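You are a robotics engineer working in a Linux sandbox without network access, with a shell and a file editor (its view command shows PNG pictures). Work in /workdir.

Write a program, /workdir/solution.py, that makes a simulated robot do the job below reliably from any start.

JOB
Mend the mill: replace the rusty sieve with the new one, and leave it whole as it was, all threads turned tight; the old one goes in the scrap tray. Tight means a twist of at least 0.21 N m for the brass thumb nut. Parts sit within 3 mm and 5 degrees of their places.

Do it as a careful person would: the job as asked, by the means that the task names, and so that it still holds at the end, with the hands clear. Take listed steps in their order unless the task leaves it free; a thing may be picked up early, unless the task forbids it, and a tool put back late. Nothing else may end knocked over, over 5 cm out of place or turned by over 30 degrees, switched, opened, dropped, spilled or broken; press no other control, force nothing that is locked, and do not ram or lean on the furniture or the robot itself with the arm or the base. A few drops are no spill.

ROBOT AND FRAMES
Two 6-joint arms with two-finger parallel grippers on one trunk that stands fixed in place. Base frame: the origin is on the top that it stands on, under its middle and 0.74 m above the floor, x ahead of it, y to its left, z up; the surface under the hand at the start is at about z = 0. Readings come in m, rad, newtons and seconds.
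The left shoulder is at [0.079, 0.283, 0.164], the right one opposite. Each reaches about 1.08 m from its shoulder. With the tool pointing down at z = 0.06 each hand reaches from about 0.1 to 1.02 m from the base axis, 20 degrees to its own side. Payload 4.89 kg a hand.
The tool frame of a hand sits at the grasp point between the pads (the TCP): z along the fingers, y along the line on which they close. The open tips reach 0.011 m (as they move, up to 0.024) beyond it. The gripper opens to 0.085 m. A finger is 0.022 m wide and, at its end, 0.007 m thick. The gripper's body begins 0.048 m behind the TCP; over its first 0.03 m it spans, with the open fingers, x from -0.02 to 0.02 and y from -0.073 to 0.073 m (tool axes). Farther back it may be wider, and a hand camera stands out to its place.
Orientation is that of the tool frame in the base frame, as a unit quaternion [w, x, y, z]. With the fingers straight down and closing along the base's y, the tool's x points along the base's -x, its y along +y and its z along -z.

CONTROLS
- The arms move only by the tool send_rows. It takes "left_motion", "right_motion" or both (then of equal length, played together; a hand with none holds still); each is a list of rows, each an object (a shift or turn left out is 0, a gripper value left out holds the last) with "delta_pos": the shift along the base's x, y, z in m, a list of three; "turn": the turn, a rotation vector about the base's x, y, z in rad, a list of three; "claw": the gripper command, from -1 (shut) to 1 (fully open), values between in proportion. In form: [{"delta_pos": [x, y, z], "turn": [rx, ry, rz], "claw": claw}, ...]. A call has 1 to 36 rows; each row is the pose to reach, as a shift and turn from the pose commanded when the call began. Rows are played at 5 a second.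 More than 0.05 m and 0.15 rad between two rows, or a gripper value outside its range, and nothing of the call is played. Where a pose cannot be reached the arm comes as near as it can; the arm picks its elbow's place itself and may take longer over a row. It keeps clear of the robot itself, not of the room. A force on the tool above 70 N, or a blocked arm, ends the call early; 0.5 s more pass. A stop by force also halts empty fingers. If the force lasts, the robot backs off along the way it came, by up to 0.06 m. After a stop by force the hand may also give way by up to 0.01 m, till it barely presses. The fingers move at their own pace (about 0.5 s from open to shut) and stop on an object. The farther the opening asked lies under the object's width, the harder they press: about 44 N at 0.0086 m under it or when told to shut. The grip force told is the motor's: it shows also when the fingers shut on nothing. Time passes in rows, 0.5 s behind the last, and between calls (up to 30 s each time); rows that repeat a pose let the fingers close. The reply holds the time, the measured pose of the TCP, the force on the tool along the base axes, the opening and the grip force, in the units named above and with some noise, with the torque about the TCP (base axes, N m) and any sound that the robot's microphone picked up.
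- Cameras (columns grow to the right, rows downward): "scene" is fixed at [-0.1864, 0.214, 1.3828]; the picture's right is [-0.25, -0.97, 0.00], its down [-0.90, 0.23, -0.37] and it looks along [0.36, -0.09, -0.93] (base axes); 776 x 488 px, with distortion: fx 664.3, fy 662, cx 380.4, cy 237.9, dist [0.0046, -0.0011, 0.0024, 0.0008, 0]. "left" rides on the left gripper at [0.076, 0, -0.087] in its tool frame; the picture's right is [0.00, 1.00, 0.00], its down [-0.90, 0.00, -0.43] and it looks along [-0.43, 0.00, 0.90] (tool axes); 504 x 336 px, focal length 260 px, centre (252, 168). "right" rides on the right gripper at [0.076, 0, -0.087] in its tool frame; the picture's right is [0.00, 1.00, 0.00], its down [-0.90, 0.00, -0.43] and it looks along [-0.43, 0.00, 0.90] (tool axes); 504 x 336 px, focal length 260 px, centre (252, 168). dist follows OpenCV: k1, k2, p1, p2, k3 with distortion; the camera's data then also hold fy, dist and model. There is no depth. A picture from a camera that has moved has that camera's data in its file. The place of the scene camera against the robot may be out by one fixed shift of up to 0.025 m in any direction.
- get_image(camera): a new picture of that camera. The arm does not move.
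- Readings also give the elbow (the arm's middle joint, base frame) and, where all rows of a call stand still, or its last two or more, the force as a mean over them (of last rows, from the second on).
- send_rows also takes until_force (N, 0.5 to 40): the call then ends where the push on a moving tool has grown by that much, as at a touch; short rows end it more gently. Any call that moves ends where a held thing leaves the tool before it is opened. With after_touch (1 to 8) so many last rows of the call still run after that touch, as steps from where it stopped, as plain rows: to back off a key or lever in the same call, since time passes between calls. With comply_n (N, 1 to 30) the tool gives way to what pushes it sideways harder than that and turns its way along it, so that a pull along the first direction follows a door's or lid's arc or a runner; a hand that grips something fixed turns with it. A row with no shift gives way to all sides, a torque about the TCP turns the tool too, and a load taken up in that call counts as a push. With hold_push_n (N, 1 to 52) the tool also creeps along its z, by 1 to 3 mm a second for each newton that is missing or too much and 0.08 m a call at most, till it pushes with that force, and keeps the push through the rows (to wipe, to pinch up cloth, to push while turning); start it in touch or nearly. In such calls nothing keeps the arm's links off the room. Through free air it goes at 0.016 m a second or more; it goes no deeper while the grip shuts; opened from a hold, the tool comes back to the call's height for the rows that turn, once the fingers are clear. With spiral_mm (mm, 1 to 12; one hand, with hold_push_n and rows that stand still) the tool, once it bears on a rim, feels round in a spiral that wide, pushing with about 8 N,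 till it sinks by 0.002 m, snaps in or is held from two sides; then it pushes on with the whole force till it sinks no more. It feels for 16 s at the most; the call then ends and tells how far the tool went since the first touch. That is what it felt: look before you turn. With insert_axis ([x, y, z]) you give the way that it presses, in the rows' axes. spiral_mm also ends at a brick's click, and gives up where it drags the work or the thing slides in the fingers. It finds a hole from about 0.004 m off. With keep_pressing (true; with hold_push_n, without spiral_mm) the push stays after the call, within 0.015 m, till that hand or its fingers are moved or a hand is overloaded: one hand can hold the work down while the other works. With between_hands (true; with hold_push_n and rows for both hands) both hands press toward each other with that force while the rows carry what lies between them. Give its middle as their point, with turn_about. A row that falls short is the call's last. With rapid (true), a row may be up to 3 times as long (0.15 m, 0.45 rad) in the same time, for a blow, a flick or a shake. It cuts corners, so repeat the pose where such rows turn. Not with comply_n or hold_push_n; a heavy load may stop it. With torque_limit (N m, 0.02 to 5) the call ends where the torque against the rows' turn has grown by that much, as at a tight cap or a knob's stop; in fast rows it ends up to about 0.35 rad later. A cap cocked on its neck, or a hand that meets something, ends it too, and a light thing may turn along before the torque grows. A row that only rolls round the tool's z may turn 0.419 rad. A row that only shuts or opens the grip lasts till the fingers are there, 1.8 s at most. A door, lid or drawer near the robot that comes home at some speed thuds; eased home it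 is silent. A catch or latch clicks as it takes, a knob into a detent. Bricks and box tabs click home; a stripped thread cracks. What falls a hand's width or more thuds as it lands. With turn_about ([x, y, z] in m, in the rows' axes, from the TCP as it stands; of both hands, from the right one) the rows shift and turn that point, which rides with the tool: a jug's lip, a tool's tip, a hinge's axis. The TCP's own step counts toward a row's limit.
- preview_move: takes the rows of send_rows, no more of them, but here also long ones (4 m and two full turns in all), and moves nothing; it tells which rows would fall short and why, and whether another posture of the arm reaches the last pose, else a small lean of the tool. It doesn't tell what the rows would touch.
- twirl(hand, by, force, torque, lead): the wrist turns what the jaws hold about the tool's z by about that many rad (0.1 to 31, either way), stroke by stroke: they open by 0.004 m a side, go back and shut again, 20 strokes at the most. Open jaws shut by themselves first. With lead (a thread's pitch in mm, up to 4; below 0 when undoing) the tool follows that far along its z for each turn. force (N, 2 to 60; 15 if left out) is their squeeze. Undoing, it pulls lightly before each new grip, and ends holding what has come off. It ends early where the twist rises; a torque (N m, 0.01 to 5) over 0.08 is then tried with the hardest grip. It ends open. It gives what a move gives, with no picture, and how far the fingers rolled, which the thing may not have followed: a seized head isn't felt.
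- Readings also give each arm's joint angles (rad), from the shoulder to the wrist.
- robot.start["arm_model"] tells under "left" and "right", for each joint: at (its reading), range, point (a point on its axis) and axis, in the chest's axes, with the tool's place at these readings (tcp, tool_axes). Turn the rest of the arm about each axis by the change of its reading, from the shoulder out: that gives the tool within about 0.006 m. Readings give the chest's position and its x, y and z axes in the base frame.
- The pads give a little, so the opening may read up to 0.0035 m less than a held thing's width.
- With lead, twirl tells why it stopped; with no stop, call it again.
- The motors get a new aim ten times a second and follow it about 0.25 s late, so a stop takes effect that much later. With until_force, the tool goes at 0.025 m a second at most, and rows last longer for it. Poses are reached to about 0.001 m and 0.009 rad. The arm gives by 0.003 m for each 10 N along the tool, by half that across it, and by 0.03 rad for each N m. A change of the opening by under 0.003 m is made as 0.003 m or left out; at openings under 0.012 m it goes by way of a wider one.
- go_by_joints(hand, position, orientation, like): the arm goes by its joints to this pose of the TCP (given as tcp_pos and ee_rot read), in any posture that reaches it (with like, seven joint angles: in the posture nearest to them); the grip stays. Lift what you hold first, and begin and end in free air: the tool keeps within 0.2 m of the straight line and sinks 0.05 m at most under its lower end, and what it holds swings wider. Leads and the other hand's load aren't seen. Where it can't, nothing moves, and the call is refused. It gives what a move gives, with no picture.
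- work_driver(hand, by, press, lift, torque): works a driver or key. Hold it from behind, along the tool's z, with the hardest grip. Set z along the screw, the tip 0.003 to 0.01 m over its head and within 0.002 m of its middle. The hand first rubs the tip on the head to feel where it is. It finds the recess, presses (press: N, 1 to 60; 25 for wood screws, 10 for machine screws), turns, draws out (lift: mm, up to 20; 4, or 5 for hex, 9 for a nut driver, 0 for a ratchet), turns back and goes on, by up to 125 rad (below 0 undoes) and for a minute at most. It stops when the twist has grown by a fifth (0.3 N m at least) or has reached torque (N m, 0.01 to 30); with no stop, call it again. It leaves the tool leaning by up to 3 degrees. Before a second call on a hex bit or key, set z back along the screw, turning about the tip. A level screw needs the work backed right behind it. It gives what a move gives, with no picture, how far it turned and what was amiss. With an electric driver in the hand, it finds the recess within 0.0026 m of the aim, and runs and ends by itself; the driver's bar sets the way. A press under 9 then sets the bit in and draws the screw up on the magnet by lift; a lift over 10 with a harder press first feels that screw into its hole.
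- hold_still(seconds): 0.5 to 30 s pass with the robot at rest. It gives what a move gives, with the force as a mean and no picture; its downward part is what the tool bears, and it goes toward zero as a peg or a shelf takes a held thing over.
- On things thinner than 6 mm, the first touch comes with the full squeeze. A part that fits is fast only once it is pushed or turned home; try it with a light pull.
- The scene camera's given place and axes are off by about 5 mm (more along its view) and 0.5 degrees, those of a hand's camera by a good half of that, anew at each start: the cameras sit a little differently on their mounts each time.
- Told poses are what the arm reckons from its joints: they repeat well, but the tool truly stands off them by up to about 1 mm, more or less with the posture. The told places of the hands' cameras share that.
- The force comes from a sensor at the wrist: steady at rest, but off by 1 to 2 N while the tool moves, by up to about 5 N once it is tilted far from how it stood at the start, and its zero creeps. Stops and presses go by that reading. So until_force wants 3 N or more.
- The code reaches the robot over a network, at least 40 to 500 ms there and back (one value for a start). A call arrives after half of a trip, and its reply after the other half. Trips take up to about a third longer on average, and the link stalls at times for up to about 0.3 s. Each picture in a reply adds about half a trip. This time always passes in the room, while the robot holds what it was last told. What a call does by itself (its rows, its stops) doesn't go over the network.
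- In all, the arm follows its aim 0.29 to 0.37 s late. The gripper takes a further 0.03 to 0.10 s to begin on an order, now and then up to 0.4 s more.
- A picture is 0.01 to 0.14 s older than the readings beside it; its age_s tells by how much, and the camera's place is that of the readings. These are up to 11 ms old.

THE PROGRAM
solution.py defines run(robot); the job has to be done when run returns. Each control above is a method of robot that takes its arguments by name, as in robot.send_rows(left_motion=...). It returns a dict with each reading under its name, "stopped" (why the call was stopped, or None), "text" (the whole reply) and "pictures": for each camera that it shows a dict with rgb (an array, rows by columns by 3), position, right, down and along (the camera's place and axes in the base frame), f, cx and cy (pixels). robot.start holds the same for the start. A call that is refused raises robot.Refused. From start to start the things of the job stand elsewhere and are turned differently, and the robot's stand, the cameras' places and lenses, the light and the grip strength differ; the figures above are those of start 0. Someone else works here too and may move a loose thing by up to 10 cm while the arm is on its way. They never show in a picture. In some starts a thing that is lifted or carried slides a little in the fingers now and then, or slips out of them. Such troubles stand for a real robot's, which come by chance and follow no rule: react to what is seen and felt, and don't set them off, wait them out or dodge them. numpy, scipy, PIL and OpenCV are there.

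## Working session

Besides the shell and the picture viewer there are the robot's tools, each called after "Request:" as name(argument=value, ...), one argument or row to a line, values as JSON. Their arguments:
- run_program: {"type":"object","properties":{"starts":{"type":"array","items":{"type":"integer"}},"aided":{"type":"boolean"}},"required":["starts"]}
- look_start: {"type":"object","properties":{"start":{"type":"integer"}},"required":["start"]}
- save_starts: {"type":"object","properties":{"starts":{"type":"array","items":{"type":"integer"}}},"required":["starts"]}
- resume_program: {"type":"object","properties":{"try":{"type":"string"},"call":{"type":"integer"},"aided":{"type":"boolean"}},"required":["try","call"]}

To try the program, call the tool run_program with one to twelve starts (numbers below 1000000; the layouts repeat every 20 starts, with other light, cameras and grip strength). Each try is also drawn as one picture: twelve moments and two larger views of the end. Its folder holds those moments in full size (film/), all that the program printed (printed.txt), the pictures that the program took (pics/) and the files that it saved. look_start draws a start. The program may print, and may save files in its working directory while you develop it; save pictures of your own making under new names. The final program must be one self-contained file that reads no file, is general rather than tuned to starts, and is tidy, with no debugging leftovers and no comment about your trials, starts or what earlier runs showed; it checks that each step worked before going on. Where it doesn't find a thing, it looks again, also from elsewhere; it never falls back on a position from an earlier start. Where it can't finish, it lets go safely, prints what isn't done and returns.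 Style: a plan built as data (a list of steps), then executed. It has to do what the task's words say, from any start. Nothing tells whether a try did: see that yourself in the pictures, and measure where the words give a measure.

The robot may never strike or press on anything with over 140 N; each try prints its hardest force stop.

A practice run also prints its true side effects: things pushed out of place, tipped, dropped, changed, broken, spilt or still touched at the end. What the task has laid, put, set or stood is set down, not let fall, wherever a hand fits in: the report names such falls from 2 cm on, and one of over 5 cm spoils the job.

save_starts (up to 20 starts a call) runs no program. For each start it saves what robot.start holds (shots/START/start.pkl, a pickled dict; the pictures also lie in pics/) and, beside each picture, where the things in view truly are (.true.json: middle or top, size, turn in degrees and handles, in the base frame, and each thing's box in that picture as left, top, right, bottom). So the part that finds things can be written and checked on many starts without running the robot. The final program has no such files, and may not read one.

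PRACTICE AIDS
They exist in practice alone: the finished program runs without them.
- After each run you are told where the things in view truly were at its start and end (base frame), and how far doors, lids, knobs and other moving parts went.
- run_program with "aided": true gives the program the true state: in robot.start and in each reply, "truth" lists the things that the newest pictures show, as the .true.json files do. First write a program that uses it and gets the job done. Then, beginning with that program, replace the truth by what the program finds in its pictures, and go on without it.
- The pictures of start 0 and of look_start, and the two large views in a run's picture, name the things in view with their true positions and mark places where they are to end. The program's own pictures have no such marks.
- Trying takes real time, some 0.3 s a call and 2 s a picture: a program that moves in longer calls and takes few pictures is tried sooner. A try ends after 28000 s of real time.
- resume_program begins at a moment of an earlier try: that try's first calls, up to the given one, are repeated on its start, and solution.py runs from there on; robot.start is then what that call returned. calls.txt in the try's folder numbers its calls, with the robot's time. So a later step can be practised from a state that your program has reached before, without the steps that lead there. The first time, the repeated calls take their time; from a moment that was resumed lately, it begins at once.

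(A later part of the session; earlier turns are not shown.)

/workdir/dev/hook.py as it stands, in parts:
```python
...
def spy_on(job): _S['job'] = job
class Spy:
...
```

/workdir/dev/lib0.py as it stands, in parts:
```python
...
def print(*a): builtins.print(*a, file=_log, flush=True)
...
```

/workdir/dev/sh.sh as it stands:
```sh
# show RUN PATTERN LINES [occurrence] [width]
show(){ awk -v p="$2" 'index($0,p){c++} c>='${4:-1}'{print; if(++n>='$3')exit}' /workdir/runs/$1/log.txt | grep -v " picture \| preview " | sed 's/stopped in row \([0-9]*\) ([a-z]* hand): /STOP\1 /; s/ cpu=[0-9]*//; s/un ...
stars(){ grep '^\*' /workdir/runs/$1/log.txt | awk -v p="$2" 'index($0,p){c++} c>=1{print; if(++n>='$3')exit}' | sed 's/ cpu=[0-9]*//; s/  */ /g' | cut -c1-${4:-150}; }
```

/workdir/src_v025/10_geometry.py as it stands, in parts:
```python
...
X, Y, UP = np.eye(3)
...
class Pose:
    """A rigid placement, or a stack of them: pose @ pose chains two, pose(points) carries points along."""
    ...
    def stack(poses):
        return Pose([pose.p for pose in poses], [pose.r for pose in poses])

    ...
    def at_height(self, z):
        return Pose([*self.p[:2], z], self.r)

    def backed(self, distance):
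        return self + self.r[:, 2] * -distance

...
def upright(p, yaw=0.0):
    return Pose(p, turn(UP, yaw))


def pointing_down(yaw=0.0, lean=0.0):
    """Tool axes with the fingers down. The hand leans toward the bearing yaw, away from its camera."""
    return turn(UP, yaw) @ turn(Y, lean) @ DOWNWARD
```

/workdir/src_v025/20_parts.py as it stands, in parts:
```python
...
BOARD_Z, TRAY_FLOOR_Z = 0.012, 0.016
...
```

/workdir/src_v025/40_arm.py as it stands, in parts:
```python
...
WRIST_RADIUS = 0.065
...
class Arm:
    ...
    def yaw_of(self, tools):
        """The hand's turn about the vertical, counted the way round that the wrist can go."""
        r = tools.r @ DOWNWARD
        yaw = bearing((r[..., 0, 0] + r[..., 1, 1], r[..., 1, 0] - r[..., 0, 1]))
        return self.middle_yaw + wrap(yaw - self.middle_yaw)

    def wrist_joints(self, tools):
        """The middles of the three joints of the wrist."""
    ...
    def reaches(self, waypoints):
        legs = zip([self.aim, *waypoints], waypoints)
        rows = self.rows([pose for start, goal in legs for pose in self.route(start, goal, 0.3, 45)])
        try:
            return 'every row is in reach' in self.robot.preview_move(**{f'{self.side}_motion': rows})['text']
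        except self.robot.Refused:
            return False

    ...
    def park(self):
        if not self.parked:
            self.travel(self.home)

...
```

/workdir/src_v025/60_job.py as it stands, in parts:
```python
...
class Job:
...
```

```bash
cd /workdir; cat dev/u4.py | head -40; . dev/sh.sh; stars 025_start72 "DROP ('crank" 60 170; ls runs/025_start72 | head -5
```

```text
exec(open('/workdir/dev/off.py').read())
H=lambda j,s:list(product(j.arms,s.grips))
def show(j,tag,shape):
    t=time.time()
    try: arm,g,rest=j.choose_aside(shape,H(j,shape))
    except Trouble as e: print(tag,'FAIL',f'{time.time()-t:.1f}s'); return
    P=j.places[shape]; a,b=g.hoisted(shape,P)@g.tool,rest@g.tool
    w=j.room.way(arm,Load(shape,g,g.tool.inverse),a,rest)
    print(tag,arm.side,f'thick {g.thickness} cost {g.cost:.2f} entry {180-(P@g.entry).tilt:.0f} take {arm.yaw_of(a):.0f}/{180-a.tilt:.0f}',f'leave {arm.yaw_of(b):.0f}/{180-b.tilt:.0f}',(rest.p-j.room.origin)*1000,round(rest.tilt),'room',round(j.room.grip_room(arm,shape,g),4),round(j.room.grip_room(arm,shape,g,rest),4),'exits',len(w[0]),f'{time.time()-t:.1f}s')
def lying(shape,p,yaw,tilt,spin=0):
    T=Pose(r=turn(UP,yaw)@turn(Y,tilt)@turn(UP,spin)); return T+np.r_[p[:2]-T(shape.middle)[:2],BOARD_Z-T(shape.body)[:,2].min()]
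if __name__=='__main__':
  rng=np.random.default_rng(0)
  for k in range(6):
    j=fakejob(); o=j.room.origin
    j.places[CRANK]=upright(o+[0.14,-0.25,0.012],-90); j.places[NUT]=Pose(o+[0.12,-0.12,0.012]); j.places[OLD_SIEVE]=Pose(j.places[TRAY].p)
    j.places[NEW_SIEVE]=lying(NEW_SIEVE,o+polar(rng.uniform(0.15,0.2),rng.uniform(90,120)),rng.uniform(0,360),152)
    show(j,'upside-down sieve',NEW_SIEVE)
* DROP ('crank', 'off') at [283. 2. 179.]
* !!!!! lay the crank aside: the crank slipped out of the fingers
* mill mill p=[284. 2.1 0. ] yaw=42.8 tilt=0.0 merit=0.86 ERR=[-1.5 -0. 0. ] trueyaw=-92.0 truetilt=0
* hunt far crank p=[ 221.4 -192.8 19.9] yaw=58.8 tilt=5.0 merit=0.29 ERR=[ -47.9 -153. -105.8] trueyaw=-98.0 truetilt=13
* hunt far crank p=[ 225. -135.8 137.6] yaw=70.5 tilt=124.0 merit=0.42 ERR=[-68.3 -56.1 -67. ] trueyaw=-98.0 truetilt=13
* hunt far crank p=[476.6 158.8 145.4] yaw=-74.0 tilt=122.7 merit=0.22 ERR=[235.9 138. -57.5] trueyaw=-98.0 truetilt=13
* hunt far crank p=[245.7 33.9 149.1] yaw=54.8 tilt=101.3 merit=0.24 ERR=[ 22.7 37.4 -43.6] trueyaw=-98.0 truetilt=13
* hunt far crank p=[283.3 -3.1 50.9] yaw=-80.1 tilt=1.7 merit=0.35 ERR=[ 0.1 -3.3 -2.8] trueyaw=-81.0 truetilt=1
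* hunt far crank p=[283.5 3.9 54.4] yaw=-82.2 tilt=1.6 merit=0.76 ERR=[-0.7 0.4 -0.1] trueyaw=-81.0 truetilt=1
* hunt near crank p=[284.2 3.6 54.5] yaw=-81.5 tilt=1.4 merit=0.85 ERR=[-0.3 0.3 0.1] trueyaw=-81.0 truetilt=1
* choose right margin 0.005 thick 0.02 cost 0.00 take 98/0 leave 57/0 exits 1 crank p=[ 430.2 -256.4 12. ] yaw=-122.6 tilt=0.0 merit=0.00
* confirm crank p=[284.1 1.4 54. ] yaw=-81.4 tilt=0.0 merit=0.92 ERR=[-0.4 -0.4 -0. ] trueyaw=-81.0 truetilt=1
* confirm crank p=[284. 1. 54.] yaw=-81.3 tilt=0.0 merit=0.82 ERR=[-0.4 -0.8 -0. ] trueyaw=-81.0 truetilt=1
* confirm crank p=[283. 2. 54.] yaw=-81.1 tilt=0.0 merit=0.81 ERR=[-1.4 0.2 -0. ] trueyaw=-81.0 truetilt=1
* held [ 0.3 -1.7 1.8] crank p=[283.3 0.3 187.7] yaw=-80.9 tilt=0.1 merit=0.92 ERR=[-0.9 -1.6 1.7] trueyaw=-81.0 truetilt=1
* confirm crank p=[ 430.8 -256.7 12. ] yaw=-123.5 tilt=0.0 merit=1.07 ERR=[-1.6 0.2 0. ] trueyaw=-123.0 truetilt=0
* ===== put the rusty sieve in the scrap tray
* tray scrap tray p=[ 252.8 -223.8 16. ] yaw=-2.7 tilt=0.0 merit=1.22 ERR=[ 0.8 -2.8 0. ] trueyaw=-92.0 truetilt=None
* choose right margin 0.005 thick 0.02 cost 0.00 take 30/30 leave 30/30 exits 1 rusty sieve p=[ 252.8 -223.8 16. ] yaw=0.0 tilt=0.0 merit=0.00
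* confirm rusty sieve p=[283.3 1.7 48. ] yaw=0.0 tilt=0.0 merit=1.06 ERR=[-1.7 -0.3 0. ] trueyaw=-92.0 truetilt=0
* confirm rusty sieve p=[282.9 0.6 48. ] yaw=0.0 tilt=0.0 merit=0.85 ERR=[-2.1 -1.4 0. ] trueyaw=-92.0 truetilt=0
* confirm rusty sieve p=[282.5 0.9 48. ] yaw=0.0 tilt=0.0 merit=0.78 ERR=[-1.5 -1.1 0. ] trueyaw=-83.0 truetilt=0
* held [0.9 0.7 0.1] rusty sieve p=[283. 0.8 187. ] yaw=-0.0 tilt=0.1 merit=1.11 ERR=[-1. -0.1 -0. ] trueyaw=-83.0 truetilt=0
* confirm rusty sieve p=[ 253.8 -223.5 16. ] yaw=-0.1 tilt=0.0 merit=1.10 ERR=[-1.2 0.5 0. ] trueyaw=-83.0 truetilt=0
* tray scrap tray p=[ 252.6 -223.7 16. ] yaw=-2.7 tilt=0.0 merit=1.13 ERR=[ 0.6 -2.7 0. ] trueyaw=-92.0 truetilt=None
* ===== seat the new sieve
* choose left margin 0.005 thick 0.02 cost 0.00 take 0/30 leave 0/30 exits 1 new sieve p=[282.5 0.9 48. ] yaw=0.0 tilt=0.0 merit=0.00
* confirm new sieve p=[249.3 194.4 12. ] yaw=0.0 tilt=0.0 merit=1.14 ERR=[0.3 0.4 0. ] trueyaw=-92.0 truetilt=0
* confirm new sieve p=[249.9 194.6 12. ] yaw=0.0 tilt=0.0 merit=1.17 ERR=[0.9 0.6 0. ] trueyaw=-92.0 truetilt=0
* confirm new sieve p=[249.8 195.3 12. ] yaw=0.0 tilt=0.0 merit=1.00 ERR=[0.8 0.3 0. ] trueyaw=-92.0 truetilt=0
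* held [0.5 0.2 0.3] new sieve p=[249.9 195.1 186.6] yaw=0.1 tilt=0.4 merit=1.14 ERR=[1. 0.1 0.6] trueyaw=-92.0 truetilt=0
* held [ 0. -0. 0.] new sieve p=[283.1 1. 166. ] yaw=-0.4 tilt=0.1 merit=1.16 ERR=[1.1 0. 0. ] trueyaw=-93.0 truetilt=0
* hover mill p=[285.8 2. 0. ] yaw=42.8 tilt=0.0 merit=0.99 ERR=[ 1.3 -0.1 0. ] trueyaw=-92.0 truetilt=0
* sink above seat -0.5
* confirm new sieve p=[285.1 2.2 48. ] yaw=-0.4 tilt=0.0 merit=0.81 ERR=[1.1 0.2 0. ] trueyaw=-67.0 truetilt=0
* ===== put the crank back
* choose right margin 0.005 thick 0.02 cost 0.00 take 57/0 leave 87/0 exits 1 crank p=[285.1 2.2 54. ] yaw=-92.6 tilt=0.0 merit=0.00
* confirm crank p=[ 430.9 -256.8 12. ] yaw=-122.9 tilt=0.0 merit=1.07 ERR=[-1.4 -0. 0. ] trueyaw=-123.0 truetilt=0
* confirm crank p=[ 430.7 -256.7 12. ] yaw=-123.4 tilt=0.0 merit=1.07 ERR=[-1.7 0.1 0. ] trueyaw=-123.0 truetilt=0
* confirm crank p=[ 430.2 -256.1 12. ] yaw=-123.2 tilt=0.0 merit=1.00 ERR=[-1.1 -0.3 0. ] trueyaw=-122.0 truetilt=0
* DROP ('crank', 'on') at [ 430. -256. 113.]
* !!!!! put the crank back: the crank slipped out of the fingers
* mill mill p=[283. 1.6 0. ] yaw=42.8 tilt=0.0 merit=0.98 ERR=[-1.5 -0.5 0. ] trueyaw=-92.0 truetilt=0
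* hunt far crank p=[ 534.1 -377. 45.1] yaw=138.2 tilt=117.2 merit=0.76 ERR=[ 0.1 -0.6 -0.9] trueyaw=138.0 truetilt=116
* hunt near crank p=[ 534.7 -375.5 45.9] yaw=137.2 tilt=115.5 merit=0.78 ERR=[0. 0.8 1.4] trueyaw=138.0 truetilt=116
* choose right margin 0.005 thick 0.02 cost 0.30 take 43/42 leave 87/50 exits 1 crank p=[ 431.3 -231.1 31.2] yaw=177.4 tilt=25.0 merit=0.00
* confirm crank p=[ 533.3 -376.1 44.4] yaw=137.2 tilt=115.6 merit=0.68 ERR=[-1.3 0.2 -0.3] trueyaw=138.0 truetilt=116
* confirm crank p=[ 533.9 -375.1 45. ] yaw=137.4 tilt=115.4 merit=0.98 ERR=[-0.5 0.8 0.4] trueyaw=138.0 truetilt=116
* confirm crank p=[ 533.2 -374.4 45. ] yaw=137.2 tilt=115.0 merit=0.97 ERR=[-0.3 0.3 0.6] trueyaw=138.0 truetilt=115
* held [0.2 0. 0. ] crank p=[ 533.8 -374.6 115.5] yaw=137.2 tilt=115.1 merit=0.97 ERR=[-0.7 0.3 0.2] trueyaw=138.0 truetilt=116
* hunt far crank p=[ 437.6 -333.1 58.1] yaw=113.7 tilt=117.3 merit=0.79 ERR=[-0.1 -0.5 -0.4] trueyaw=114.0 truetilt=117
* hunt near crank p=[ 437.5 -332.5 58.1] yaw=113.3 tilt=116.1 merit=0.81 ERR=[-0.6 -0.2 0.7] trueyaw=114.0 truetilt=117
* choose left margin 0.005 thick 0.02 cost 0.30 take 10/26 leave 57/65 exits 1 crank p=[343.8 264.9 28.9] yaw=119.8 tilt=25.0 merit=0.00
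* confirm crank p=[ 436.8 -331.7 58.4] yaw=113.9 tilt=116.9 merit=0.93 ERR=[-1. 0.4 0.1] trueyaw=114.0 truetilt=117
* confirm crank p=[ 437.7 -331.5 59.3] yaw=114.0 tilt=117.3 merit=0.87 ERR=[0. 0.6 0.6] trueyaw=114.0 truetilt=117
* confirm crank p=[ 437.8 -330.5 59.6] yaw=114.6 tilt=117.4 merit=0.82 ERR=[1.1 1. 0.8] trueyaw=114.0 truetilt=117
* held [-1.7 4.2 1.1] crank p=[ 436.4 -326.3 235. ] yaw=118.0 tilt=117.4 merit=0.81 ERR=[-1.4 0.7 2.1] trueyaw=109.0 truetilt=114
* hunt far crank p=[359. 446.1 44.3] yaw=-107.4 tilt=115.4 merit=0.79 ERR=[ 3. 0.7 -0.3] trueyaw=-108.0 truetilt=116
* hunt near crank p=[358.4 445.4 45. ] yaw=-106.8 tilt=115.2 merit=0.79 ERR=[ 2.5 -0.4 0.4] trueyaw=-108.0 truetilt=116
* choose left margin 0.005 thick 0.02 cost 0.30 take -16/15 leave -63/5 exits 1 crank p=[376.1 213.5 61.1] yaw=-152.6 tilt=110.0 merit=0.00
001_r.pkl
001_r.png
002_r.pkl
002_r.png
003_r.pkl
```

```bash
cd /workdir; grep -h "choose.*crank" runs/02[345]_start*/log.txt | grep -v "take [-0-9]*/0 leave [-0-9]*/0 " | sed 's/ cpu=[0-9]*//; s/  */ /g' | cut -c1-170
```

```text
* choose right margin 0.005 thick 0.02 cost 0.30 take 119/30 leave 36/38 exits 1 crank p=[ 440. -237. 61.1] yaw=165.4 tilt=60.0 merit=0.00
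* choose right margin 0.005 thick 0.02 cost 0.30 take 119/30 leave 6/38 exits 1 crank p=[ 449.5 -245.7 61.1] yaw=135.4 tilt=60.0 merit=0.00
* choose right margin 0.005 thick 0.02 cost 0.30 take 119/30 leave 6/38 exits 1 crank p=[ 449.5 -125.7 61.1] yaw=135.4 tilt=60.0 merit=0.00
* choose right margin 0.005 thick 0.02 cost 0.30 take 119/45 leave 40/31 exits 1 crank p=[ 440. -237. 61.1] yaw=165.4 tilt=60.0 merit=0.00
* choose right margin 0.005 thick 0.02 cost 0.30 take 119/45 leave 10/31 exits 1 crank p=[ 449.5 -245.7 61.1] yaw=135.4 tilt=60.0 merit=0.00
* choose right margin 0.005 thick 0.02 cost 0.40 take -61/30 leave 36/38 exits 1 crank p=[ 416.9 -281.1 61.1] yaw=-14.6 tilt=60.0 merit=0.00
* choose right margin 0.005 thick 0.02 cost 0.40 take 18/30 leave 27/30 exits 1 crank p=[ 428.5 -139. 12. ] yaw=-2.8 tilt=0.0 merit=0.00
* choose right margin 0.005 thick 0.02 cost 0.30 take 88/30 leave 89/30 exits 1 crank p=[ 377.5 -171.8 61.1] yaw=-97.2 tilt=60.0 merit=0.00
* choose right margin 0.005 thick 0.02 cost 0.30 take 88/30 leave 58/30 exits 1 crank p=[ 358.9 -116.7 12. ] yaw=-122.0 tilt=0.0 merit=0.00
* choose right margin 0.005 thick 0.02 cost 0.40 take 103/25 leave 90/65 exits 1 crank p=[ 395.7 -214.5 31.2] yaw=-0.2 tilt=25.0 merit=0.00
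* choose right margin 0.005 thick 0.02 cost 0.40 take 29/3 leave 30/30 exits 3 crank p=[ 395.8 -229.1 12. ] yaw=29.8 tilt=0.0 merit=0.00
* choose left margin 0.005 thick 0.02 cost 0.40 take -60/30 leave -17/48 exits 1 crank p=[253.5 279.7 61.1] yaw=-61.8 tilt=60.0 merit=0.00
* choose right margin 0.005 thick 0.02 cost 0.30 take 123/30 leave 42/45 exits 1 crank p=[ 399.6 -104.5 61.1] yaw=175.5 tilt=60.0 merit=0.00
* choose left margin 0.005 thick 0.02 cost 0.40 take -57/30 leave -18/45 exits 1 crank p=[252.5 281.9 61.1] yaw=-64.5 tilt=60.0 merit=0.00
* choose right margin 0.005 thick 0.02 cost 0.40 take -63/30 leave 13/48 exits 1 crank p=[ 382. -149.9 61.1] yaw=-31.9 tilt=60.0 merit=0.00
* choose right margin 0.005 thick 0.02 cost 0.00 take 87/0 leave -0/60 exits 1 crank p=[ 396.8 -104.2 61.1] yaw=178.7 tilt=60.0 merit=0.00
* choose right margin 0.005 thick 0.02 cost 0.30 take 121/30 leave 42/40 exits 1 crank p=[ 452.3 -202.2 61.1] yaw=171.9 tilt=60.0 merit=0.00
* choose right margin 0.005 thick 0.02 cost 0.30 take 121/30 leave 42/40 exits 1 crank p=[ 452.3 -142.2 61.1] yaw=171.9 tilt=60.0 merit=0.00
* choose right margin 0.005 thick 0.02 cost 0.30 take 121/45 leave 46/35 exits 1 crank p=[ 452.3 -202.2 61.1] yaw=171.9 tilt=60.0 merit=0.00
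* choose right margin 0.005 thick 0.02 cost 0.30 take 121/45 leave 46/35 exits 1 crank p=[ 452.3 -142.2 61.1] yaw=171.9 tilt=60.0 merit=0.00
* choose right margin 0.005 thick 0.02 cost 0.30 take 151/45 leave 65/17 exits 1 crank p=[ 452.3 -202.2 61.1] yaw=171.9 tilt=60.0 merit=0.00
* choose right margin 0.005 thick 0.02 cost 0.40 take -59/30 leave 12/40 exits 1 crank p=[ 425.9 -122.5 61.1] yaw=-38.1 tilt=60.0 merit=0.00
* choose right margin 0.005 thick 0.02 cost 0.30 take 121/30 leave 42/40 exits 1 crank p=[ 452.2 -202.2 61.1] yaw=172.0 tilt=60.0 merit=0.00
* choose right margin 0.005 thick 0.02 cost 0.30 take 121/30 leave 42/40 exits 1 crank p=[ 452.2 -142.2 61.1] yaw=172.0 tilt=60.0 merit=0.00
* choose right margin 0.005 thick 0.02 cost 0.30 take 121/45 leave 46/35 exits 1 crank p=[ 452.2 -202.2 61.1] yaw=172.0 tilt=60.0 merit=0.00
* choose right margin 0.005 thick 0.02 cost 0.30 take 121/45 leave 46/35 exits 1 crank p=[ 452.2 -142.2 61.1] yaw=172.0 tilt=60.0 merit=0.00
* choose right margin 0.005 thick 0.02 cost 0.30 take 151/45 leave 66/17 exits 1 crank p=[ 452.2 -202.2 61.1] yaw=172.0 tilt=60.0 merit=0.00
* choose right margin 0.005 thick 0.02 cost 0.40 take -59/30 leave 12/40 exits 1 crank p=[ 426. -122.6 61.1] yaw=-38.0 tilt=60.0 merit=0.00
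* choose right margin 0.005 thick 0.02 cost 0.30 take 121/30 leave 42/40 exits 1 crank p=[ 452.3 -202.2 61.1] yaw=171.9 tilt=60.0 merit=0.00
* choose right margin 0.005 thick 0.02 cost 0.30 take 121/30 leave 42/40 exits 1 crank p=[ 452.3 -142.2 61.1] yaw=171.9 tilt=60.0 merit=0.00
* choose right margin 0.005 thick 0.02 cost 0.30 take 121/45 leave 46/35 exits 1 crank p=[ 452.3 -202.2 61.1] yaw=171.9 tilt=60.0 merit=0.00
* choose right margin 0.005 thick 0.02 cost 0.30 take 121/45 leave 46/35 exits 1 crank p=[ 452.3 -142.2 61.1] yaw=171.9 tilt=60.0 merit=0.00
* choose right margin 0.005 thick 0.02 cost 0.30 take 151/45 leave 65/17 exits 1 crank p=[ 452.3 -202.2 61.1] yaw=171.9 tilt=60.0 merit=0.00
* choose right margin 0.005 thick 0.02 cost 0.30 take 151/45 leave 65/17 exits 1 crank p=[ 452.3 -142.2 61.1] yaw=171.9 tilt=60.0 merit=0.00
* choose right margin 0.005 thick 0.02 cost 0.40 take -59/30 leave 12/40 exits 1 crank p=[ 425.9 -122.5 61.1] yaw=-38.1 tilt=60.0 merit=0.00
* choose right margin 0.005 thick 0.02 cost 0.40 take -59/30 leave 12/40 exits 1 crank p=[ 426. -122.6 61.1] yaw=-37.9 tilt=60.0 merit=0.00
* choose right margin 0.005 thick 0.02 cost 0.40 take -29/45 leave 36/17 exits 1 crank p=[ 426. -122.6 61.1] yaw=-37.9 tilt=60.0 merit=0.00
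* choose right margin 0.005 thick 0.02 cost 0.40 take -69/30 leave 14/45 exits 1 crank p=[ 429.3 -245.6 61.1] yaw=-33.0 tilt=60.0 merit=0.00
* choose right margin 0.005 thick 0.02 cost 0.40 take -4/30 leave 1/30 exits 1 crank p=[ 444.5 -105.9 12. ] yaw=-28.5 tilt=0.0 merit=0.00
* choose right margin 0.005 thick 0.02 cost 0.40 take -4/30 leave 1/30 exits 1 crank p=[ 444.5 -105.9 12. ] yaw=-28.5 tilt=0.0 merit=0.00
* choose right margin 0.005 thick 0.02 cost 0.00 take 89/0 leave -31/60 exits 1 crank p=[ 404.2 -189. 61.1] yaw=158.0 tilt=60.0 merit=0.00
* choose right margin 0.005 thick 0.02 cost 0.30 take 123/30 leave 96/31 exits 1 crank p=[ 394. -201. 61.1] yaw=-136.4 tilt=60.0 merit=0.00
* choose right margin 0.005 thick 0.02 cost 0.30 take 90/30 leave 63/30 exits 1 crank p=[ 399.6 -105.3 12. ] yaw=-147.2 tilt=0.0 merit=0.00
* choose left margin 0.005 thick 0.02 cost 0.40 take -122/49 leave -117/60 exits 3 crank p=[279.6 274.7 12. ] yaw=-27.2 tilt=0.0 merit=0.00
* choose left margin 0.005 thick 0.02 cost 0.40 take -124/48 leave -117/60 exits 3 crank p=[279.6 274.7 12. ] yaw=-27.2 tilt=0.0 merit=0.00
* choose left margin 0.005 thick 0.02 cost 0.40 take -124/49 leave -117/60 exits 3 crank p=[279.6 274.7 12. ] yaw=-27.2 tilt=0.0 merit=0.00
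* choose left margin 0.005 thick 0.02 cost 0.40 take -119/47 leave -117/60 exits 3 crank p=[279.6 274.7 12. ] yaw=-27.2 tilt=0.0 merit=0.00
* choose left margin 0.005 thick 0.02 cost 0.40 take -117/48 leave -117/60 exits 3 crank p=[279.6 274.7 12. ] yaw=-27.2 tilt=0.0 merit=0.00
* choose right margin 0.005 thick 0.02 cost 0.30 take 120/30 leave 68/36 exits 1 crank p=[ 392.6 -185.5 61.1] yaw=-164.1 tilt=60.0 merit=0.00
* choose right margin 0.005 thick 0.02 cost 0.30 take 53/30 leave 60/30 exits 1 crank p=[ 352.5 -130.4 12. ] yaw=-150.2 tilt=0.0 merit=0.00
* choose right margin 0.005 thick 0.02 cost 0.40 take 2/45 leave 9/21 exits 1 crank p=[281.4 -8.6 195.5] yaw=-79.3 tilt=60.0 merit=0.00
* choose right margin 0.005 thick 0.02 cost 0.40 take 2/45 leave 2/45 exits 1 crank p=[ 456.2 -224.7 12. ] yaw=-88.2 tilt=0.0 merit=0.00
* choose right margin 0.005 thick 0.02 cost 0.30 take 119/30 leave 92/31 exits 1 crank p=[ 397.2 -149.4 61.1] yaw=-139.8 tilt=60.0 merit=0.00
* choose right margin 0.005 thick 0.02 cost 0.30 take 81/30 leave 59/30 exits 1 crank p=[362.3 -93.8 12. ] yaw=-150.9 tilt=0.0 merit=0.00
* choose right margin 0.005 thick 0.02 cost 0.30 take 121/30 leave 94/31 exits 1 crank p=[ 395.3 -179.7 61.1] yaw=-138.0 tilt=60.0 merit=0.00
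* choose right margin 0.005 thick 0.02 cost 0.30 take 82/30 leave 61/30 exits 1 crank p=[ 361.2 -123.9 12. ] yaw=-149.2 tilt=0.0 merit=0.00
* choose left margin 0.005 thick 0.02 cost 0.00 take -91/0 leave -31/60 exits 1 crank p=[239.5 44.4 195.5] yaw=-25.6 tilt=60.0 merit=0.00
* choose right margin 0.005 thick 0.02 cost 0.30 take 88/30 leave 62/31 exits 1 crank p=[240.2 25. 195.5] yaw=-133.8 tilt=60.0 merit=0.00
* choose right margin 0.005 thick 0.02 cost 0.30 take 57/30 leave 58/30 exits 1 crank p=[ 378.2 -242.9 12. ] yaw=-121.9 tilt=0.0 merit=0.00
* choose right margin 0.005 thick 0.02 cost 0.30 take 122/30 leave 71/37 exits 1 crank p=[284.7 7.9 195.5] yaw=-160.4 tilt=60.0 merit=0.00
* choose right margin 0.005 thick 0.02 cost 0.30 take 63/30 leave 62/30 exits 1 crank p=[ 447.3 -245.2 12. ] yaw=-147.8 tilt=0.0 merit=0.00
* choose right margin 0.005 thick 0.02 cost 0.30 take 123/30 leave 97/32 exits 1 crank p=[ 445.5 -193.7 61.1] yaw=-135.8 tilt=60.0 merit=0.00
* choose right margin 0.005 thick 0.02 cost 0.30 take 86/30 leave 33/30 exits 1 crank p=[ 413.3 -137.3 12. ] yaw=-177.4 tilt=0.0 merit=0.00
* choose right margin 0.005 thick 0.02 cost 0.30 take 59/30 leave 66/35 exits 1 crank p=[ 431. -191.2 61.1] yaw=-88.0 tilt=60.0 merit=0.00
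* choose right margin 0.005 thick 0.02 cost 0.30 take 68/30 leave 59/30 exits 1 crank p=[ 409.4 -136.1 12. ] yaw=-90.8 tilt=0.0 merit=0.00
* choose right margin 0.005 thick 0.02 cost 0.30 take 122/30 leave 65/31 exits 1 crank p=[295.4 1.3 195.5] yaw=-166.7 tilt=60.0 merit=0.00
* choose right margin 0.005 thick 0.02 cost 0.30 take 61/30 leave 62/30 exits 1 crank p=[ 447.7 -253.6 12. ] yaw=-147.7 tilt=0.0 merit=0.00
* choose right margin 0.005 thick 0.02 cost 0.30 take 91/30 leave 69/37 exits 1 crank p=[289.2 36.7 195.5] yaw=-138.7 tilt=60.0 merit=0.00
* choose right margin 0.005 thick 0.02 cost 0.30 take 61/30 leave 61/30 exits 1 crank p=[ 452.7 -215.6 12. ] yaw=-119.4 tilt=0.0 merit=0.00
* choose right margin 0.005 thick 0.02 cost 0.30 take 43/42 leave 87/50 exits 1 crank p=[ 431.3 -231.1 31.2] yaw=177.4 tilt=25.0 merit=0.00
* choose left margin 0.005 thick 0.02 cost 0.30 take 10/26 leave 57/65 exits 1 crank p=[343.8 264.9 28.9] yaw=119.8 tilt=25.0 merit=0.00
* choose left margin 0.005 thick 0.02 cost 0.30 take -16/15 leave -63/5 exits 1 crank p=[376.1 213.5 61.1] yaw=-152.6 tilt=110.0 merit=0.00
* choose left margin 0.005 thick 0.02 cost 0.30 take -56/28 leave 57/65 exits 1 crank p=[363.8 284.9 31.9] yaw=-32.6 tilt=25.0 merit=0.00
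* choose left margin 0.002 thick 0.02 cost 0.30 take 98/20 leave -63/5 exits 3 crank p=[436.1 213.5 60.8] yaw=38.6 tilt=110.0 merit=0.00
* choose left margin 0.0005 thick 0.02 cost 0.30 take 47/49 leave -63/5 exits 3 crank p=[436.1 213.5 64.2] yaw=58.1 tilt=110.0 merit=0.00
* choose left margin 0.0005 thick 0.02 cost 0.30 take 47/49 leave -63/5 exits 3 crank p=[436.1 213.5 64.2] yaw=58.1 tilt=110.0 merit=0.00
* choose left margin 0.0005 thick 0.02 cost 0.30 take 53/54 leave -63/20 exits 3 crank p=[436.1 213.5 64.2] yaw=58.1 tilt=110.0 merit=0.00
* choose left margin 0.0005 thick 0.02 cost 0.30 take 47/49 leave -63/5 exits 3 crank p=[436.1 213.5 64.2] yaw=58.1 tilt=110.0 merit=0.00
* choose right margin 0.005 thick 0.02 cost 0.30 take 43/44 leave -62/50 exits 1 crank p=[ 416.3 -241.4 31.2] yaw=27.9 tilt=25.0 merit=0.00
* choose right margin 0.005 thick 0.02 cost 0.30 take 92/30 leave 71/39 exits 1 crank p=[ 451.6 -191.9 61.1] yaw=-137.4 tilt=60.0 merit=0.00
* choose right margin 0.005 thick 0.02 cost 0.30 take 63/30 leave 62/30 exits 1 crank p=[ 415.3 -136.6 12. ] yaw=-117.9 tilt=0.0 merit=0.00
* choose right margin 0.005 thick 0.02 cost 0.40 take -118/57 leave 93/60 exits 1 crank p=[ 398.7 -241.9 12. ] yaw=2.6 tilt=0.0 merit=0.00
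* choose right margin 0.005 thick 0.02 cost 0.30 take 125/35 leave 62/30 exits 1 crank p=[444.4 -67. 12. ] yaw=-118.5 tilt=0.0 merit=0.00
* choose right margin 0.005 thick 0.02 cost 0.30 take 63/30 leave -58/65 exits 3 crank p=[ 457.7 -268.6 28.9] yaw=3.9 tilt=25.0 merit=0.00
* choose right margin 0.0005 thick 0.02 cost 0.30 take -84/20 leave 62/5 exits 1 crank p=[ 471.3 -197.4 60.8] yaw=162.7 tilt=110.0 merit=0.00
* choose right margin 0.005 thick 0.02 cost 0.30 take 37/42 leave -61/50 exits 1 crank p=[ 412.1 -255.8 31.2] yaw=29.5 tilt=25.0 merit=0.00
* choose right margin 0.002 thick 0.02 cost 0.40 take 71/40 leave 89/50 exits 1 crank p=[ 399.4 -259.1 31.2] yaw=-0.5 tilt=25.0 merit=0.00
* choose right margin 0.0005 thick 0.02 cost 0.40 take 60/25 leave 89/65 exits 1 crank p=[ 399.4 -259.1 31.2] yaw=-0.5 tilt=25.0 merit=0.00
* choose right margin 0.005 thick 0.02 cost 0.40 take 122/54 leave 89/60 exits 3 crank p=[ 399.7 -233.7 12. ] yaw=-0.5 tilt=0.0 merit=0.00
* choose right margin 0.005 thick 0.02 cost 0.30 take 28/17 leave 60/5 exits 1 crank p=[ 423. -182. 61.1] yaw=149.9 tilt=110.0 merit=0.00
* choose right margin 0.005 thick 0.02 cost 0.30 take 56/44 leave 90/50 exits 1 crank p=[ 394.8 -205.4 31.2] yaw=179.9 tilt=25.0 merit=0.00
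* choose right margin 0.005 thick 0.02 cost 0.30 take 45/29 leave -60/65 exits 1 crank p=[ 407.4 -252.7 31.2] yaw=29.9 tilt=25.0 merit=0.00
```

```bash
cd /workdir; cat dev/off.py; . dev/sh.sh; awk '/take -16\/15 leave -63/{c++} c>=1{print}' runs/025_start72/log.txt | grep -v " picture " | sed 's/ cpu=[0-9]*//; s/  */ /g' | cut -c1-200 | awk '/hunt near/{k++} k>=1{print; if(++n>=40)exit}'
```

```text
"""offline helpers: load saved pictures as Views"""
import glob, pickle, sys, os, time
_src=''.join(l for f in sorted(glob.glob('/workdir/src/*.py')) for l in open(f) if '#DEV' not in l)
exec(compile(_src,'src','exec'))
def q2r(q): return Rotation.from_quat([q[1],q[2],q[3],q[0]]).as_matrix()
def loadview(f,mount=None):
    p=pickle.load(open(f,'rb')); h='left' if f.endswith('_l.pkl') else 'right'; L=p['last']
    if 'rgb' not in p: p['rgb']=cv2.imread(f[:-3]+'png')[:,:,::-1].copy()
    tool=Pose(L[h+'_tcp_pos'],q2r(L[h+'_ee_rot']))
    if mount is None: mount=p.get('mount',np.zeros(6))
    v=View(p,tool,L[h+'_width'],mount); v.rgb=p['rgb']; v.tool=tool; v.hand=h; v.file=f; v.width=L[h+'_width']
    v.T={t['name']:t for t in (p['truth'] or [])}
    v.places={k:Pose(*x) for k,x in p.get('places',{}).items()}; v.mill=v.places.get('mill')
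    return v
def truepose(t):
    c=np.array(t.get('centre',t.get('top'))); n=t['name']
    if 'bowl' in n: return upright(np.r_[(c-turn(UP,t['yaw'])@[-0.0237,0.0237,0])[:2],0],t['yaw']+135)
    if 'crank' in n: return upright(c-polar(0.017,t['yaw'],0.06),t['yaw'])
    if 'nut' in n: return upright(c-[0,0,0.0085])
    if 'sieve' in n: return upright(c-[0,0,0.012])
    if 'scrap' in n: return upright(c,t['yaw']+90)
def draw(v,items,scale=2,crop=None):
    im=cv2.resize(v.rgb,None,fx=scale,fy=scale,interpolation=cv2.INTER_CUBIC)
    m=cv2.resize(v.clear,None,fx=scale,fy=scale,interpolation=0)==0; im[m]=im[m]*0.7+np.array([0,0,70])
    for s,P in items:
        for u in (v.project(v.outline(s,P)[0])+0.5)*scale-0.5:
            if abs(u).max()<5000: cv2.circle(im,(int(round(u[0])),int(round(u[1]))),1 if scale>2 else 0,(0,255,0),-1)
    if crop is not None:
        u=v.project(crop[0])*scale; h=int(crop[1]*scale); H,W=im.shape[:2]; im=np.pad(im,((2*h,2*h),(2*h,2*h),(0,0))); x,y=np.clip(u,-h,[W+h,H+h]).astype(int)+2*h; im=im[y-h:y+h,x-h:x+h]
    return np.ascontiguousarray(im)
def sheet(f,ims,cols):
    h=max(i.shape[0] for i in ims); w=max(i.shape[1] for i in ims); M=np.zeros((h*((len(ims)+cols-1)//cols),w*cols,3),np.uint8)
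    for k,i in enumerate(ims): M[k//cols*h:k//cols*h+i.shape[0],k%cols*w:k%cols*w+i.shape[1]]=i
    cv2.imwrite(f,M[:,:,::-1])
RUNS=sorted(glob.glob('/workdir/runs/01[23]_start*'),key=lambda s:int(s.split('start')[1]))
np.set_printoptions(precision=2,suppress=True,linewidth=200)
MOUNT=pickle.load(open('/workdir/dev/mounts.pkl','rb'))
def cview(f):
    m=MOUNT[os.path.basename(os.path.dirname(f)),f[-5]]; v=loadview(f,m[0]); v.mill=Pose(m[1]); v.off=np.r_[m[2],0]
    if 'vegetable mill bowl' in v.T: v.mill=truepose(v.T['vegetable mill bowl'])+v.off
    return v
NAMES={'brass thumb nut':NUT,'mill crank':CRANK,'rusty sieve':OLD_SIEVE,'new sieve':NEW_SIEVE}
class FakeRobot:
    class Refused(Exception): pass
    start=pickle.load(open('/workdir/shots/1/start.pkl','rb'))
    def preview_move(s,**k): return {'text':'every row is in reach'}
def fakejob():
    j=Job(FakeRobot()); j.use=lambda arm: None
    m=np.array([0.235,0.034,0]); j.room.origin=m; j.crank_yaw=-90
    j.places.update({MILL:upright(m,45),CRANK:upright(m+0.054*UP,-90),NUT:Pose(m+0.138*UP),OLD_SIEVE:Pose(m+0.048*UP),NEW_SIEVE:Pose(m+[-0.045,0.19,0.012]),TRAY:Pose(m+[-0.025,-0.225,0.016])})
    return j
* hunt near crank p=[386.1 226.4 56.9] yaw=-148.9 tilt=115.2 merit=0.80 ERR=[ 1.6 -0.5 0.6] trueyaw=-149.0 truetilt=116
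#530 [1112] l [350.8 271.7 214.8] yaw=-135/0 w=84.7 F=[-1.2, 1.6, 0.2] Mz=0.01 
#531 [1116] l [419.9 419.4 360.1] yaw=-0/0 w=84.7 F=[-0.5, 1.0, 0.2] Mz=0.0 
#532 preview right hand would fall short: row 4, 5, 6, 7 (row 4: the arm would meet the other arm; short by 0.025 m and 0.087 rad; no clear posture reaches the las
#533 preview left hand would fall short: row 5 (row 5: the arm would meet the robot's body; short by 0.029 m and 0.0 rad; no clear posture reaches the last pose fr
#534 preview left hand would fall short: row 3, 4 (row 3: the arm would meet the robot's body; short by 0.071 m and 0.0 rad; another posture of the arm reaches the
* choose left margin 0.005 thick 0.02 cost 0.30 take -56/28 leave 57/65 exits 1 crank p=[363.8 284.9 31.9] yaw=-32.6 tilt=25.0 merit=0.00
#537 [1120] l [354.8 286.1 215.2] yaw=-57/28 w=38.4 F=[-1.3, 1.5, 0.8] Mz=0.05 
* confirm crank p=[385.8 226.7 55.7] yaw=-148.8 tilt=114.6 merit=0.85 ERR=[ 1.2 -0.1 0. ] trueyaw=-149.0 truetilt=116
#539 [1122] l [354.9 286.4 214.8] yaw=-56/28 w=38.4 F=[-1.3, 2.2, 0.4] Mz=0.04 
#540 [1128] l [354.9 286.5 81. ] yaw=-57/28 w=38.4 F=[-1.2, 2.0, 0.4] Mz=0.06 {'until_force': 6} 
* confirm crank p=[384.8 226.1 57.2] yaw=-149.7 tilt=115.7 merit=0.81 ERR=[ 1.1 -0.2 0.3] trueyaw=-149.0 truetilt=116
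#542 [1130] l [354.8 286.5 81.1] yaw=-58/28 w=38.4 F=[-1.5, 0.9, 1.1] Mz=0.1 
#543 [1132] l [357.5 268.4 46.1] yaw=-58/28 w=38.4 F=[-1.6, 2.1, 0.8] Mz=0.06 {'until_force': 5} 
#544 [1133] l [357.6 268.4 46.1] yaw=-58/28 w=19.7 F=[-1.4, 2.0, 1.5] Mz=0.06 
* confirm crank p=[384.1 226. 57.7] yaw=-150.6 tilt=115.7 merit=0.87 ERR=[0.1 0.5 0.6] trueyaw=-150.0 truetilt=116
#546 [1137] l [358. 268.4 104.8] yaw=-58/28 w=19.7 F=[-1.6, 1.1, -1.5] Mz=0.06 {'until_force': 5} 
* held [ 1.1 -2.4 -2. ] crank p=[385.6 223.6 114.5] yaw=-150.6 tilt=115.8 merit=0.90 ERR=[ 1.6 -2. -1.7] trueyaw=-150.0 truetilt=116
#548 [1144] l [359.4 277.5 143. ] yaw=58/65 w=19.7 F=[-2.5, 3.5, -0.6] Mz=0.44 
#549 [1145] l [359. 277.4 119.6] yaw=58/65 w=19.7 F=[-2.9, 3.6, -1.2] Mz=0.5 
#550 [1147] l [359.4 277.5 94.2] yaw=58/65 w=19.7 F=[-4.0, 3.3, 0.5] Mz=0.61 {'until_force': 4} 
#551 [1150] l [359.4 277.5 82.3] yaw=58/65 w=19.7 F=[-3.7, 3.7, 1.1] Mz=0.59 {'until_force': 3.5} stopped in row 9 (left hand): the force on the tool changed 
#552 [1151] l [359.4 277.4 82.1] yaw=58/65 w=38.1 F=[-3.2, 3.6, 0.0] Mz=0.53 
#553 [1152] l [378.8 307.9 98.5] yaw=58/65 w=38.1 F=[-4.2, 2.9, -0.9] Mz=0.59 
#555 [1154] l [379.4 307.8 214.9] yaw=58/65 w=38.1 F=[-2.8, 4.4, -1.5] Mz=0.55 
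#556 [1158] l [392.7 254.4 276.5] yaw=0/25 w=85.3 F=[-2.8, 1.8, 1.1] Mz=0.11 heard: thud
#559 [1163] l [375.1 215.6 273.5] yaw=105/0 w=85.3 F=[-0.2, 0.9, 1.2] Mz=0.03 
#562 [1167] l [324. 265.2 273.4] yaw=-15/0 w=85.3 F=[-0.4, 0.8, 0.7] Mz=0.02 
#565 [1172] l [392.8 284. 273.8] yaw=-135/0 w=85.3 F=[-1.2, 1.0, 0.1] Mz=0.01 
* hunt far crank p=[510.2 261.7 56.6] yaw=-160.0 tilt=116.3 merit=0.88 ERR=[ 1.6 0.8 -0.5] trueyaw=-160.0 truetilt=116
#568 [1183] l [536.8 204.3 252.4] yaw=0/25 w=85.3 F=[-1.8, 1.4, 1.8] Mz=0.09 
#571 [1188] l [515.7 176.6 214.9] yaw=105/0 w=85.3 F=[-1.0, 1.9, 1.1] Mz=0.03 
#572 [1191] l [515.7 177.4 162.8] yaw=105/0 w=85.3 F=[-1.3, 0.8, 1.1] Mz=0.02 {'until_force': 6} 
#575 [1193] l [515.6 177.2 215. ] yaw=105/0 w=85.3 F=[-0.9, 1.4, -0.4] Mz=0.02 
#576 [1197] l [493.4 207.8 215.5] yaw=-15/0 w=85.3 F=[-0.6, 0.8, 0.7] Mz=0.03 
#577 [1202] l [493.7 207.5 135.5] yaw=-15/0 w=85.3 F=[-0.9, 1.3, 1.0] Mz=0.02 {'until_force': 6} 
#580 [1203] l [493.6 207.6 215.2] yaw=-15/0 w=85.3 F=[-0.1, 1.1, 0.0] Mz=0.01 
#581 [1207] l [518.4 215. 214.7] yaw=-135/0 w=85.3 F=[-0.8, 1.3, 0.4] Mz=0.03 
#582 [1212] l [518.6 215. 136.3] yaw=-135/0 w=85.3 F=[-0.3, 1.2, 1.0] Mz=0.05 {'until_force': 6} 
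* hunt near crank p=[509.5 262. 57.5] yaw=-160.5 tilt=116.1 merit=0.88 ERR=[0.8 1.1 0.5] trueyaw=-160.0 truetilt=116
```

```bash
cd /workdir; cat dev/build.py; sed -n 1,60p dev/hook.py | cut -c1-220
```

```text
import sys, glob, re
# build.py final | dev [extra files]
src = ''.join(open(f).read() for f in sorted(glob.glob('/workdir/src/*.py')))
if sys.argv[1] == 'final':
    src = ''.join(l for l in src.splitlines(True) if '#DEV' not in l)
else:
    src += '\n' + open('/workdir/dev/hook.py').read() + ''.join('\n' + open(f).read() for f in sys.argv[2:])
compile(src, 'solution.py', 'exec')
open('/workdir/solution.py', 'w').write(src)
print(len(src.splitlines()), 'lines')
# ---- dev hook
import pickle as _pk, time as _time, builtins as _b
_log = open('log.txt', 'w')
_S = {'n': 0, 'truth': {}, 't': 0, 'job': None}
_TN = {'thumb nut': 'brass thumb nut', 'crank': 'mill crank', 'mill': 'vegetable mill bowl', 'scrap tray': 'scrap'}
def _say(*a): _b.print(*a, file=_log, flush=True)
def _true(shape):
    t = _S['truth'].get(_TN.get(shape.name, shape.name))
    if not t: return None, None
    c = np.array(t.get('centre', t.get('top')))
    if shape is MILL: c = np.r_[(c - turn(UP, t['yaw']) @ [-0.0237, 0.0237, 0])[:2], 0]
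    return c, t
def note(tag, shape=None, match=None):
    s = f"* {tag}"
    if shape is not None:
        P = match.pose; s += f" {shape.name} p={np.round(P.p * 1000, 1)} yaw={P.yaw:.1f} tilt={P.tilt:.1f} merit={match.merit:.2f}"
        c, t = _true(shape)
        if c is not None and not tag.startswith('choose'):
            mid = {NUT: [0, 0, 0.0085], CRANK: [0.017, 0, 0.06], OLD_SIEVE: [0, 0, 0.012], NEW_SIEVE: [0, 0, 0.012]}.get(shape, [0, 0, 0])
            s += f" ERR={np.round((P(mid) - c) * 1000, 1)} trueyaw={t.get('yaw')} truetilt={t.get('tilt')}"
    _say(s + f" cpu={_time.process_time():.0f}")
def spy_on(job): _S['job'] = job
class Spy:
    def __init__(s, robot):
        s.r = robot; s.start = robot.start; s.Refused = robot.Refused; s.last = robot.start; s.calls = 0
    def __getattr__(s, name):
        def call(**k):
            s.calls += 1
            try: r = getattr(s.r, name)(**k)
            except s.Refused as e: _say(f'#{s.calls} REFUSED', name, e); raise
            if name == 'get_image':
                _S['n'] += 1; cam = k['camera']; pic = dict(r['pictures'][cam])
                _S['truth'] = {x['name']: x for x in (r.get('truth') or [])}
                job = _S['job']; arm = getattr(job, cam, None)
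                f = f"{_S['n']:03d}_{cam[0]}"
                cv2.imwrite(f + '.png', pic.pop('rgb')[:, :, ::-1])
                pic.update(truth=r.get('truth'), last={a: b for a, b in s.last.items() if a not in ('pictures', 'truth', 'arm_model')},
                           mount=None if arm is None else arm.mount, places={sh.name: (P.p, P.r) for sh, P in job.places.items()})
                _pk.dump(pic, open(f + '.pkl', 'wb')); _say(f'#{s.calls} picture {f}')
            elif name == 'preview_move':
                if 'every row' not in r['text']: _say(f'#{s.calls} preview', r['text'][:150])
            else:
                s.last = r; h = k.get('hand') or ('left' if 'left_motion' in k else 'right')
                opt = {a: b for a, b in k.items() if not a.endswith('motion')}
                extra = [l for l in r['text'].split('\n') if not l.startswith(('left', 'right', 'chest', 'time', 'stopped', 'stops so far'))]
                w, *v = r[h + '_ee_rot']; M = Rotation.from_quat([*v, w]).as_matrix() @ DOWNWARD
                _say(f"#{s.calls} [{r['time']:.0f}] {h[0]} {np.round(np.array(r[h + '_tcp_pos']) * 1000, 1)} yaw={bearing((M[0, 0] + M[1, 1], M[1, 0] - M[0, 1])):.0f}/{np.degrees(np.arccos(min(1, M[2, 2]))):.0f} w={r[h +
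            return r
        return call
```

```bash
cd /workdir; cat > dev/reachmap.py <<'EOF'
def run(robot):
    robot = Spy(robot); job = Job(robot); spy_on(job); job.park()
    out = open('map.txt', 'w')
    for x, y in product((0.35, 0.43), (-0.27, -0.14, 0.0)):
        for arm in job.arms:
            for lean in (60, 75, 88):
                row = ''
                for b in range(0, 360, 30):
                    tool = Pose((x, y, 0.062), pointing_down(b, lean)) @ Pose((0, 0, -0.012))
                    low = arm.wrist_joints(Pose.stack([tool])).min(0).T[2][0]
                    if abs(arm.yaw_of(tool) - arm.middle_yaw) > 150: row += ' t'; continue
                    ok = arm.reaches([upright(tool.p).at_height(0.25) @ Pose(r=pointing_down(arm.middle_yaw)), tool + 0.1 * UP, tool, tool.backed(0.04)])
                    row += ' ' + ('.' if not ok else 'Y' if low > BOARD_Z + WRIST_RADIUS else 'l')
                print(x, y, arm.side[0], lean, row, file=out, flush=True)
EOF
python3 dev/build.py dev dev/reachmap.py; sed -n '/^def finger_boxes/,/^def corners_of/p' src/*.py
```

```text
1684 lines
def finger_boxes(width):
    """The fingers and their links as boxes (low corner, high corner) in the tool frame."""
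    inner = width / 2
    tip = np.interp(width, [0.02, 0.04, 0.06, 0.085], [0.0235, 0.022, 0.0185, 0.0105])
    elbow = np.interp(width, [0.02, 0.04, 0.085], [0.066, 0.069, 0.074])
    boxes = np.array([((-0.011, inner, tip - 0.038), (0.011, inner + 0.007, tip)),
                      ((-0.007, inner, tip - 0.038), (0.007, inner + 0.014, tip - 0.014)),
                      ((-0.014, inner, tip - 0.052), (0.014, inner + 0.029, tip - 0.036)),
                      ((-0.018, inner / 2, tip - 0.072), (0.018, (inner + 0.031 + elbow) / 2, tip - 0.052)),
                      ((-0.018, inner / 2, tip - 0.104), (0.018, elbow, tip - 0.072))])
    return np.vstack([boxes, np.sort(boxes * [1, -1, 1], axis=1)])


def corners_of(box):
```

Request:
run_program(
  starts=[0],
  aided=true,
)

```text
start 0: the program ran to its end; ended at 94 s after 398 calls; force stops 0; side effects: none; picture: runs/026_start0/film.png
truly, at the start (base frame, m): vegetable mill bowl middle [0.265, 0.042, 0.085], turned -87.0 degrees; new sieve middle [0.188, 0.205, 0.024], turned -87.0 degrees; mill crank middle [0.243, 0.001, 0.114], turned -87.0 degrees; brass thumb nut middle [0.242, 0.018, 0.146], turned -87.0 degrees; rusty sieve middle [0.242, 0.018, 0.06], turned -87.0 degrees; scrap top [0.227, -0.208, 0.016], turned -87.0 degrees; leaflet middle [0.609, 0.019, 0.133], turned -89.0 degrees; cheese mill middle [0.835, -0.288, 0.245], turned 90.0 degrees; cheese dish middle [0.835, -0.2, 0.14], turned 90.0 degrees; spinner lid middle [0.897, 0.01, 0.243], turned to -0.0 degrees (shut 0.0, open 95.0); nutcracker lever middle [0.807, -0.465, 0.286], turned to 0.0 degrees (shut 0.0, open 77.0); salad spinner middle [0.887, 0.01, 0.174], turned 90.0 degrees; spinner basket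 middle [0.895, 0.01, 0.164], turned to -0.0 degrees (shut 0.0, open 360.0); mill board middle [0.302, 0.02, 0.006], turned -87.0 degrees
truly, at the end (base frame, m): vegetable mill bowl middle [0.265, 0.042, 0.085], turned -87.0 degrees; new sieve middle [0.188, 0.205, 0.024], turned -87.0 degrees; mill crank middle [0.243, 0.001, 0.114], turned -87.0 degrees; brass thumb nut middle [0.242, 0.018, 0.146], turned -87.0 degrees; rusty sieve middle [0.242, 0.018, 0.06], turned -87.0 degrees; scrap top [0.227, -0.208, 0.016], turned -87.0 degrees; nutcracker lever middle [0.807, -0.465, 0.286], turned to 0.0 degrees (shut 0.0, open 77.0); scrap tray middle [0.227, -0.208, 0.021], turned -87.0 degrees; cheese mill middle [0.835, -0.288, 0.245], turned 90.0 degrees
truly, parts that move: spinner lid turns from 0 (shut) to 95 (open) degrees: -0 at the start, -0 to -0 on the way, -0 at the end; nutcracker lever turns from 0 (shut) to 77 (open) degrees: 0 at the start, 0 to 0 on the way, 0 at the end; spinner basket turns from 0 (shut) to 360 (open) degrees: -0 at the start, -0 to -0 on the way, -0 at the end
```

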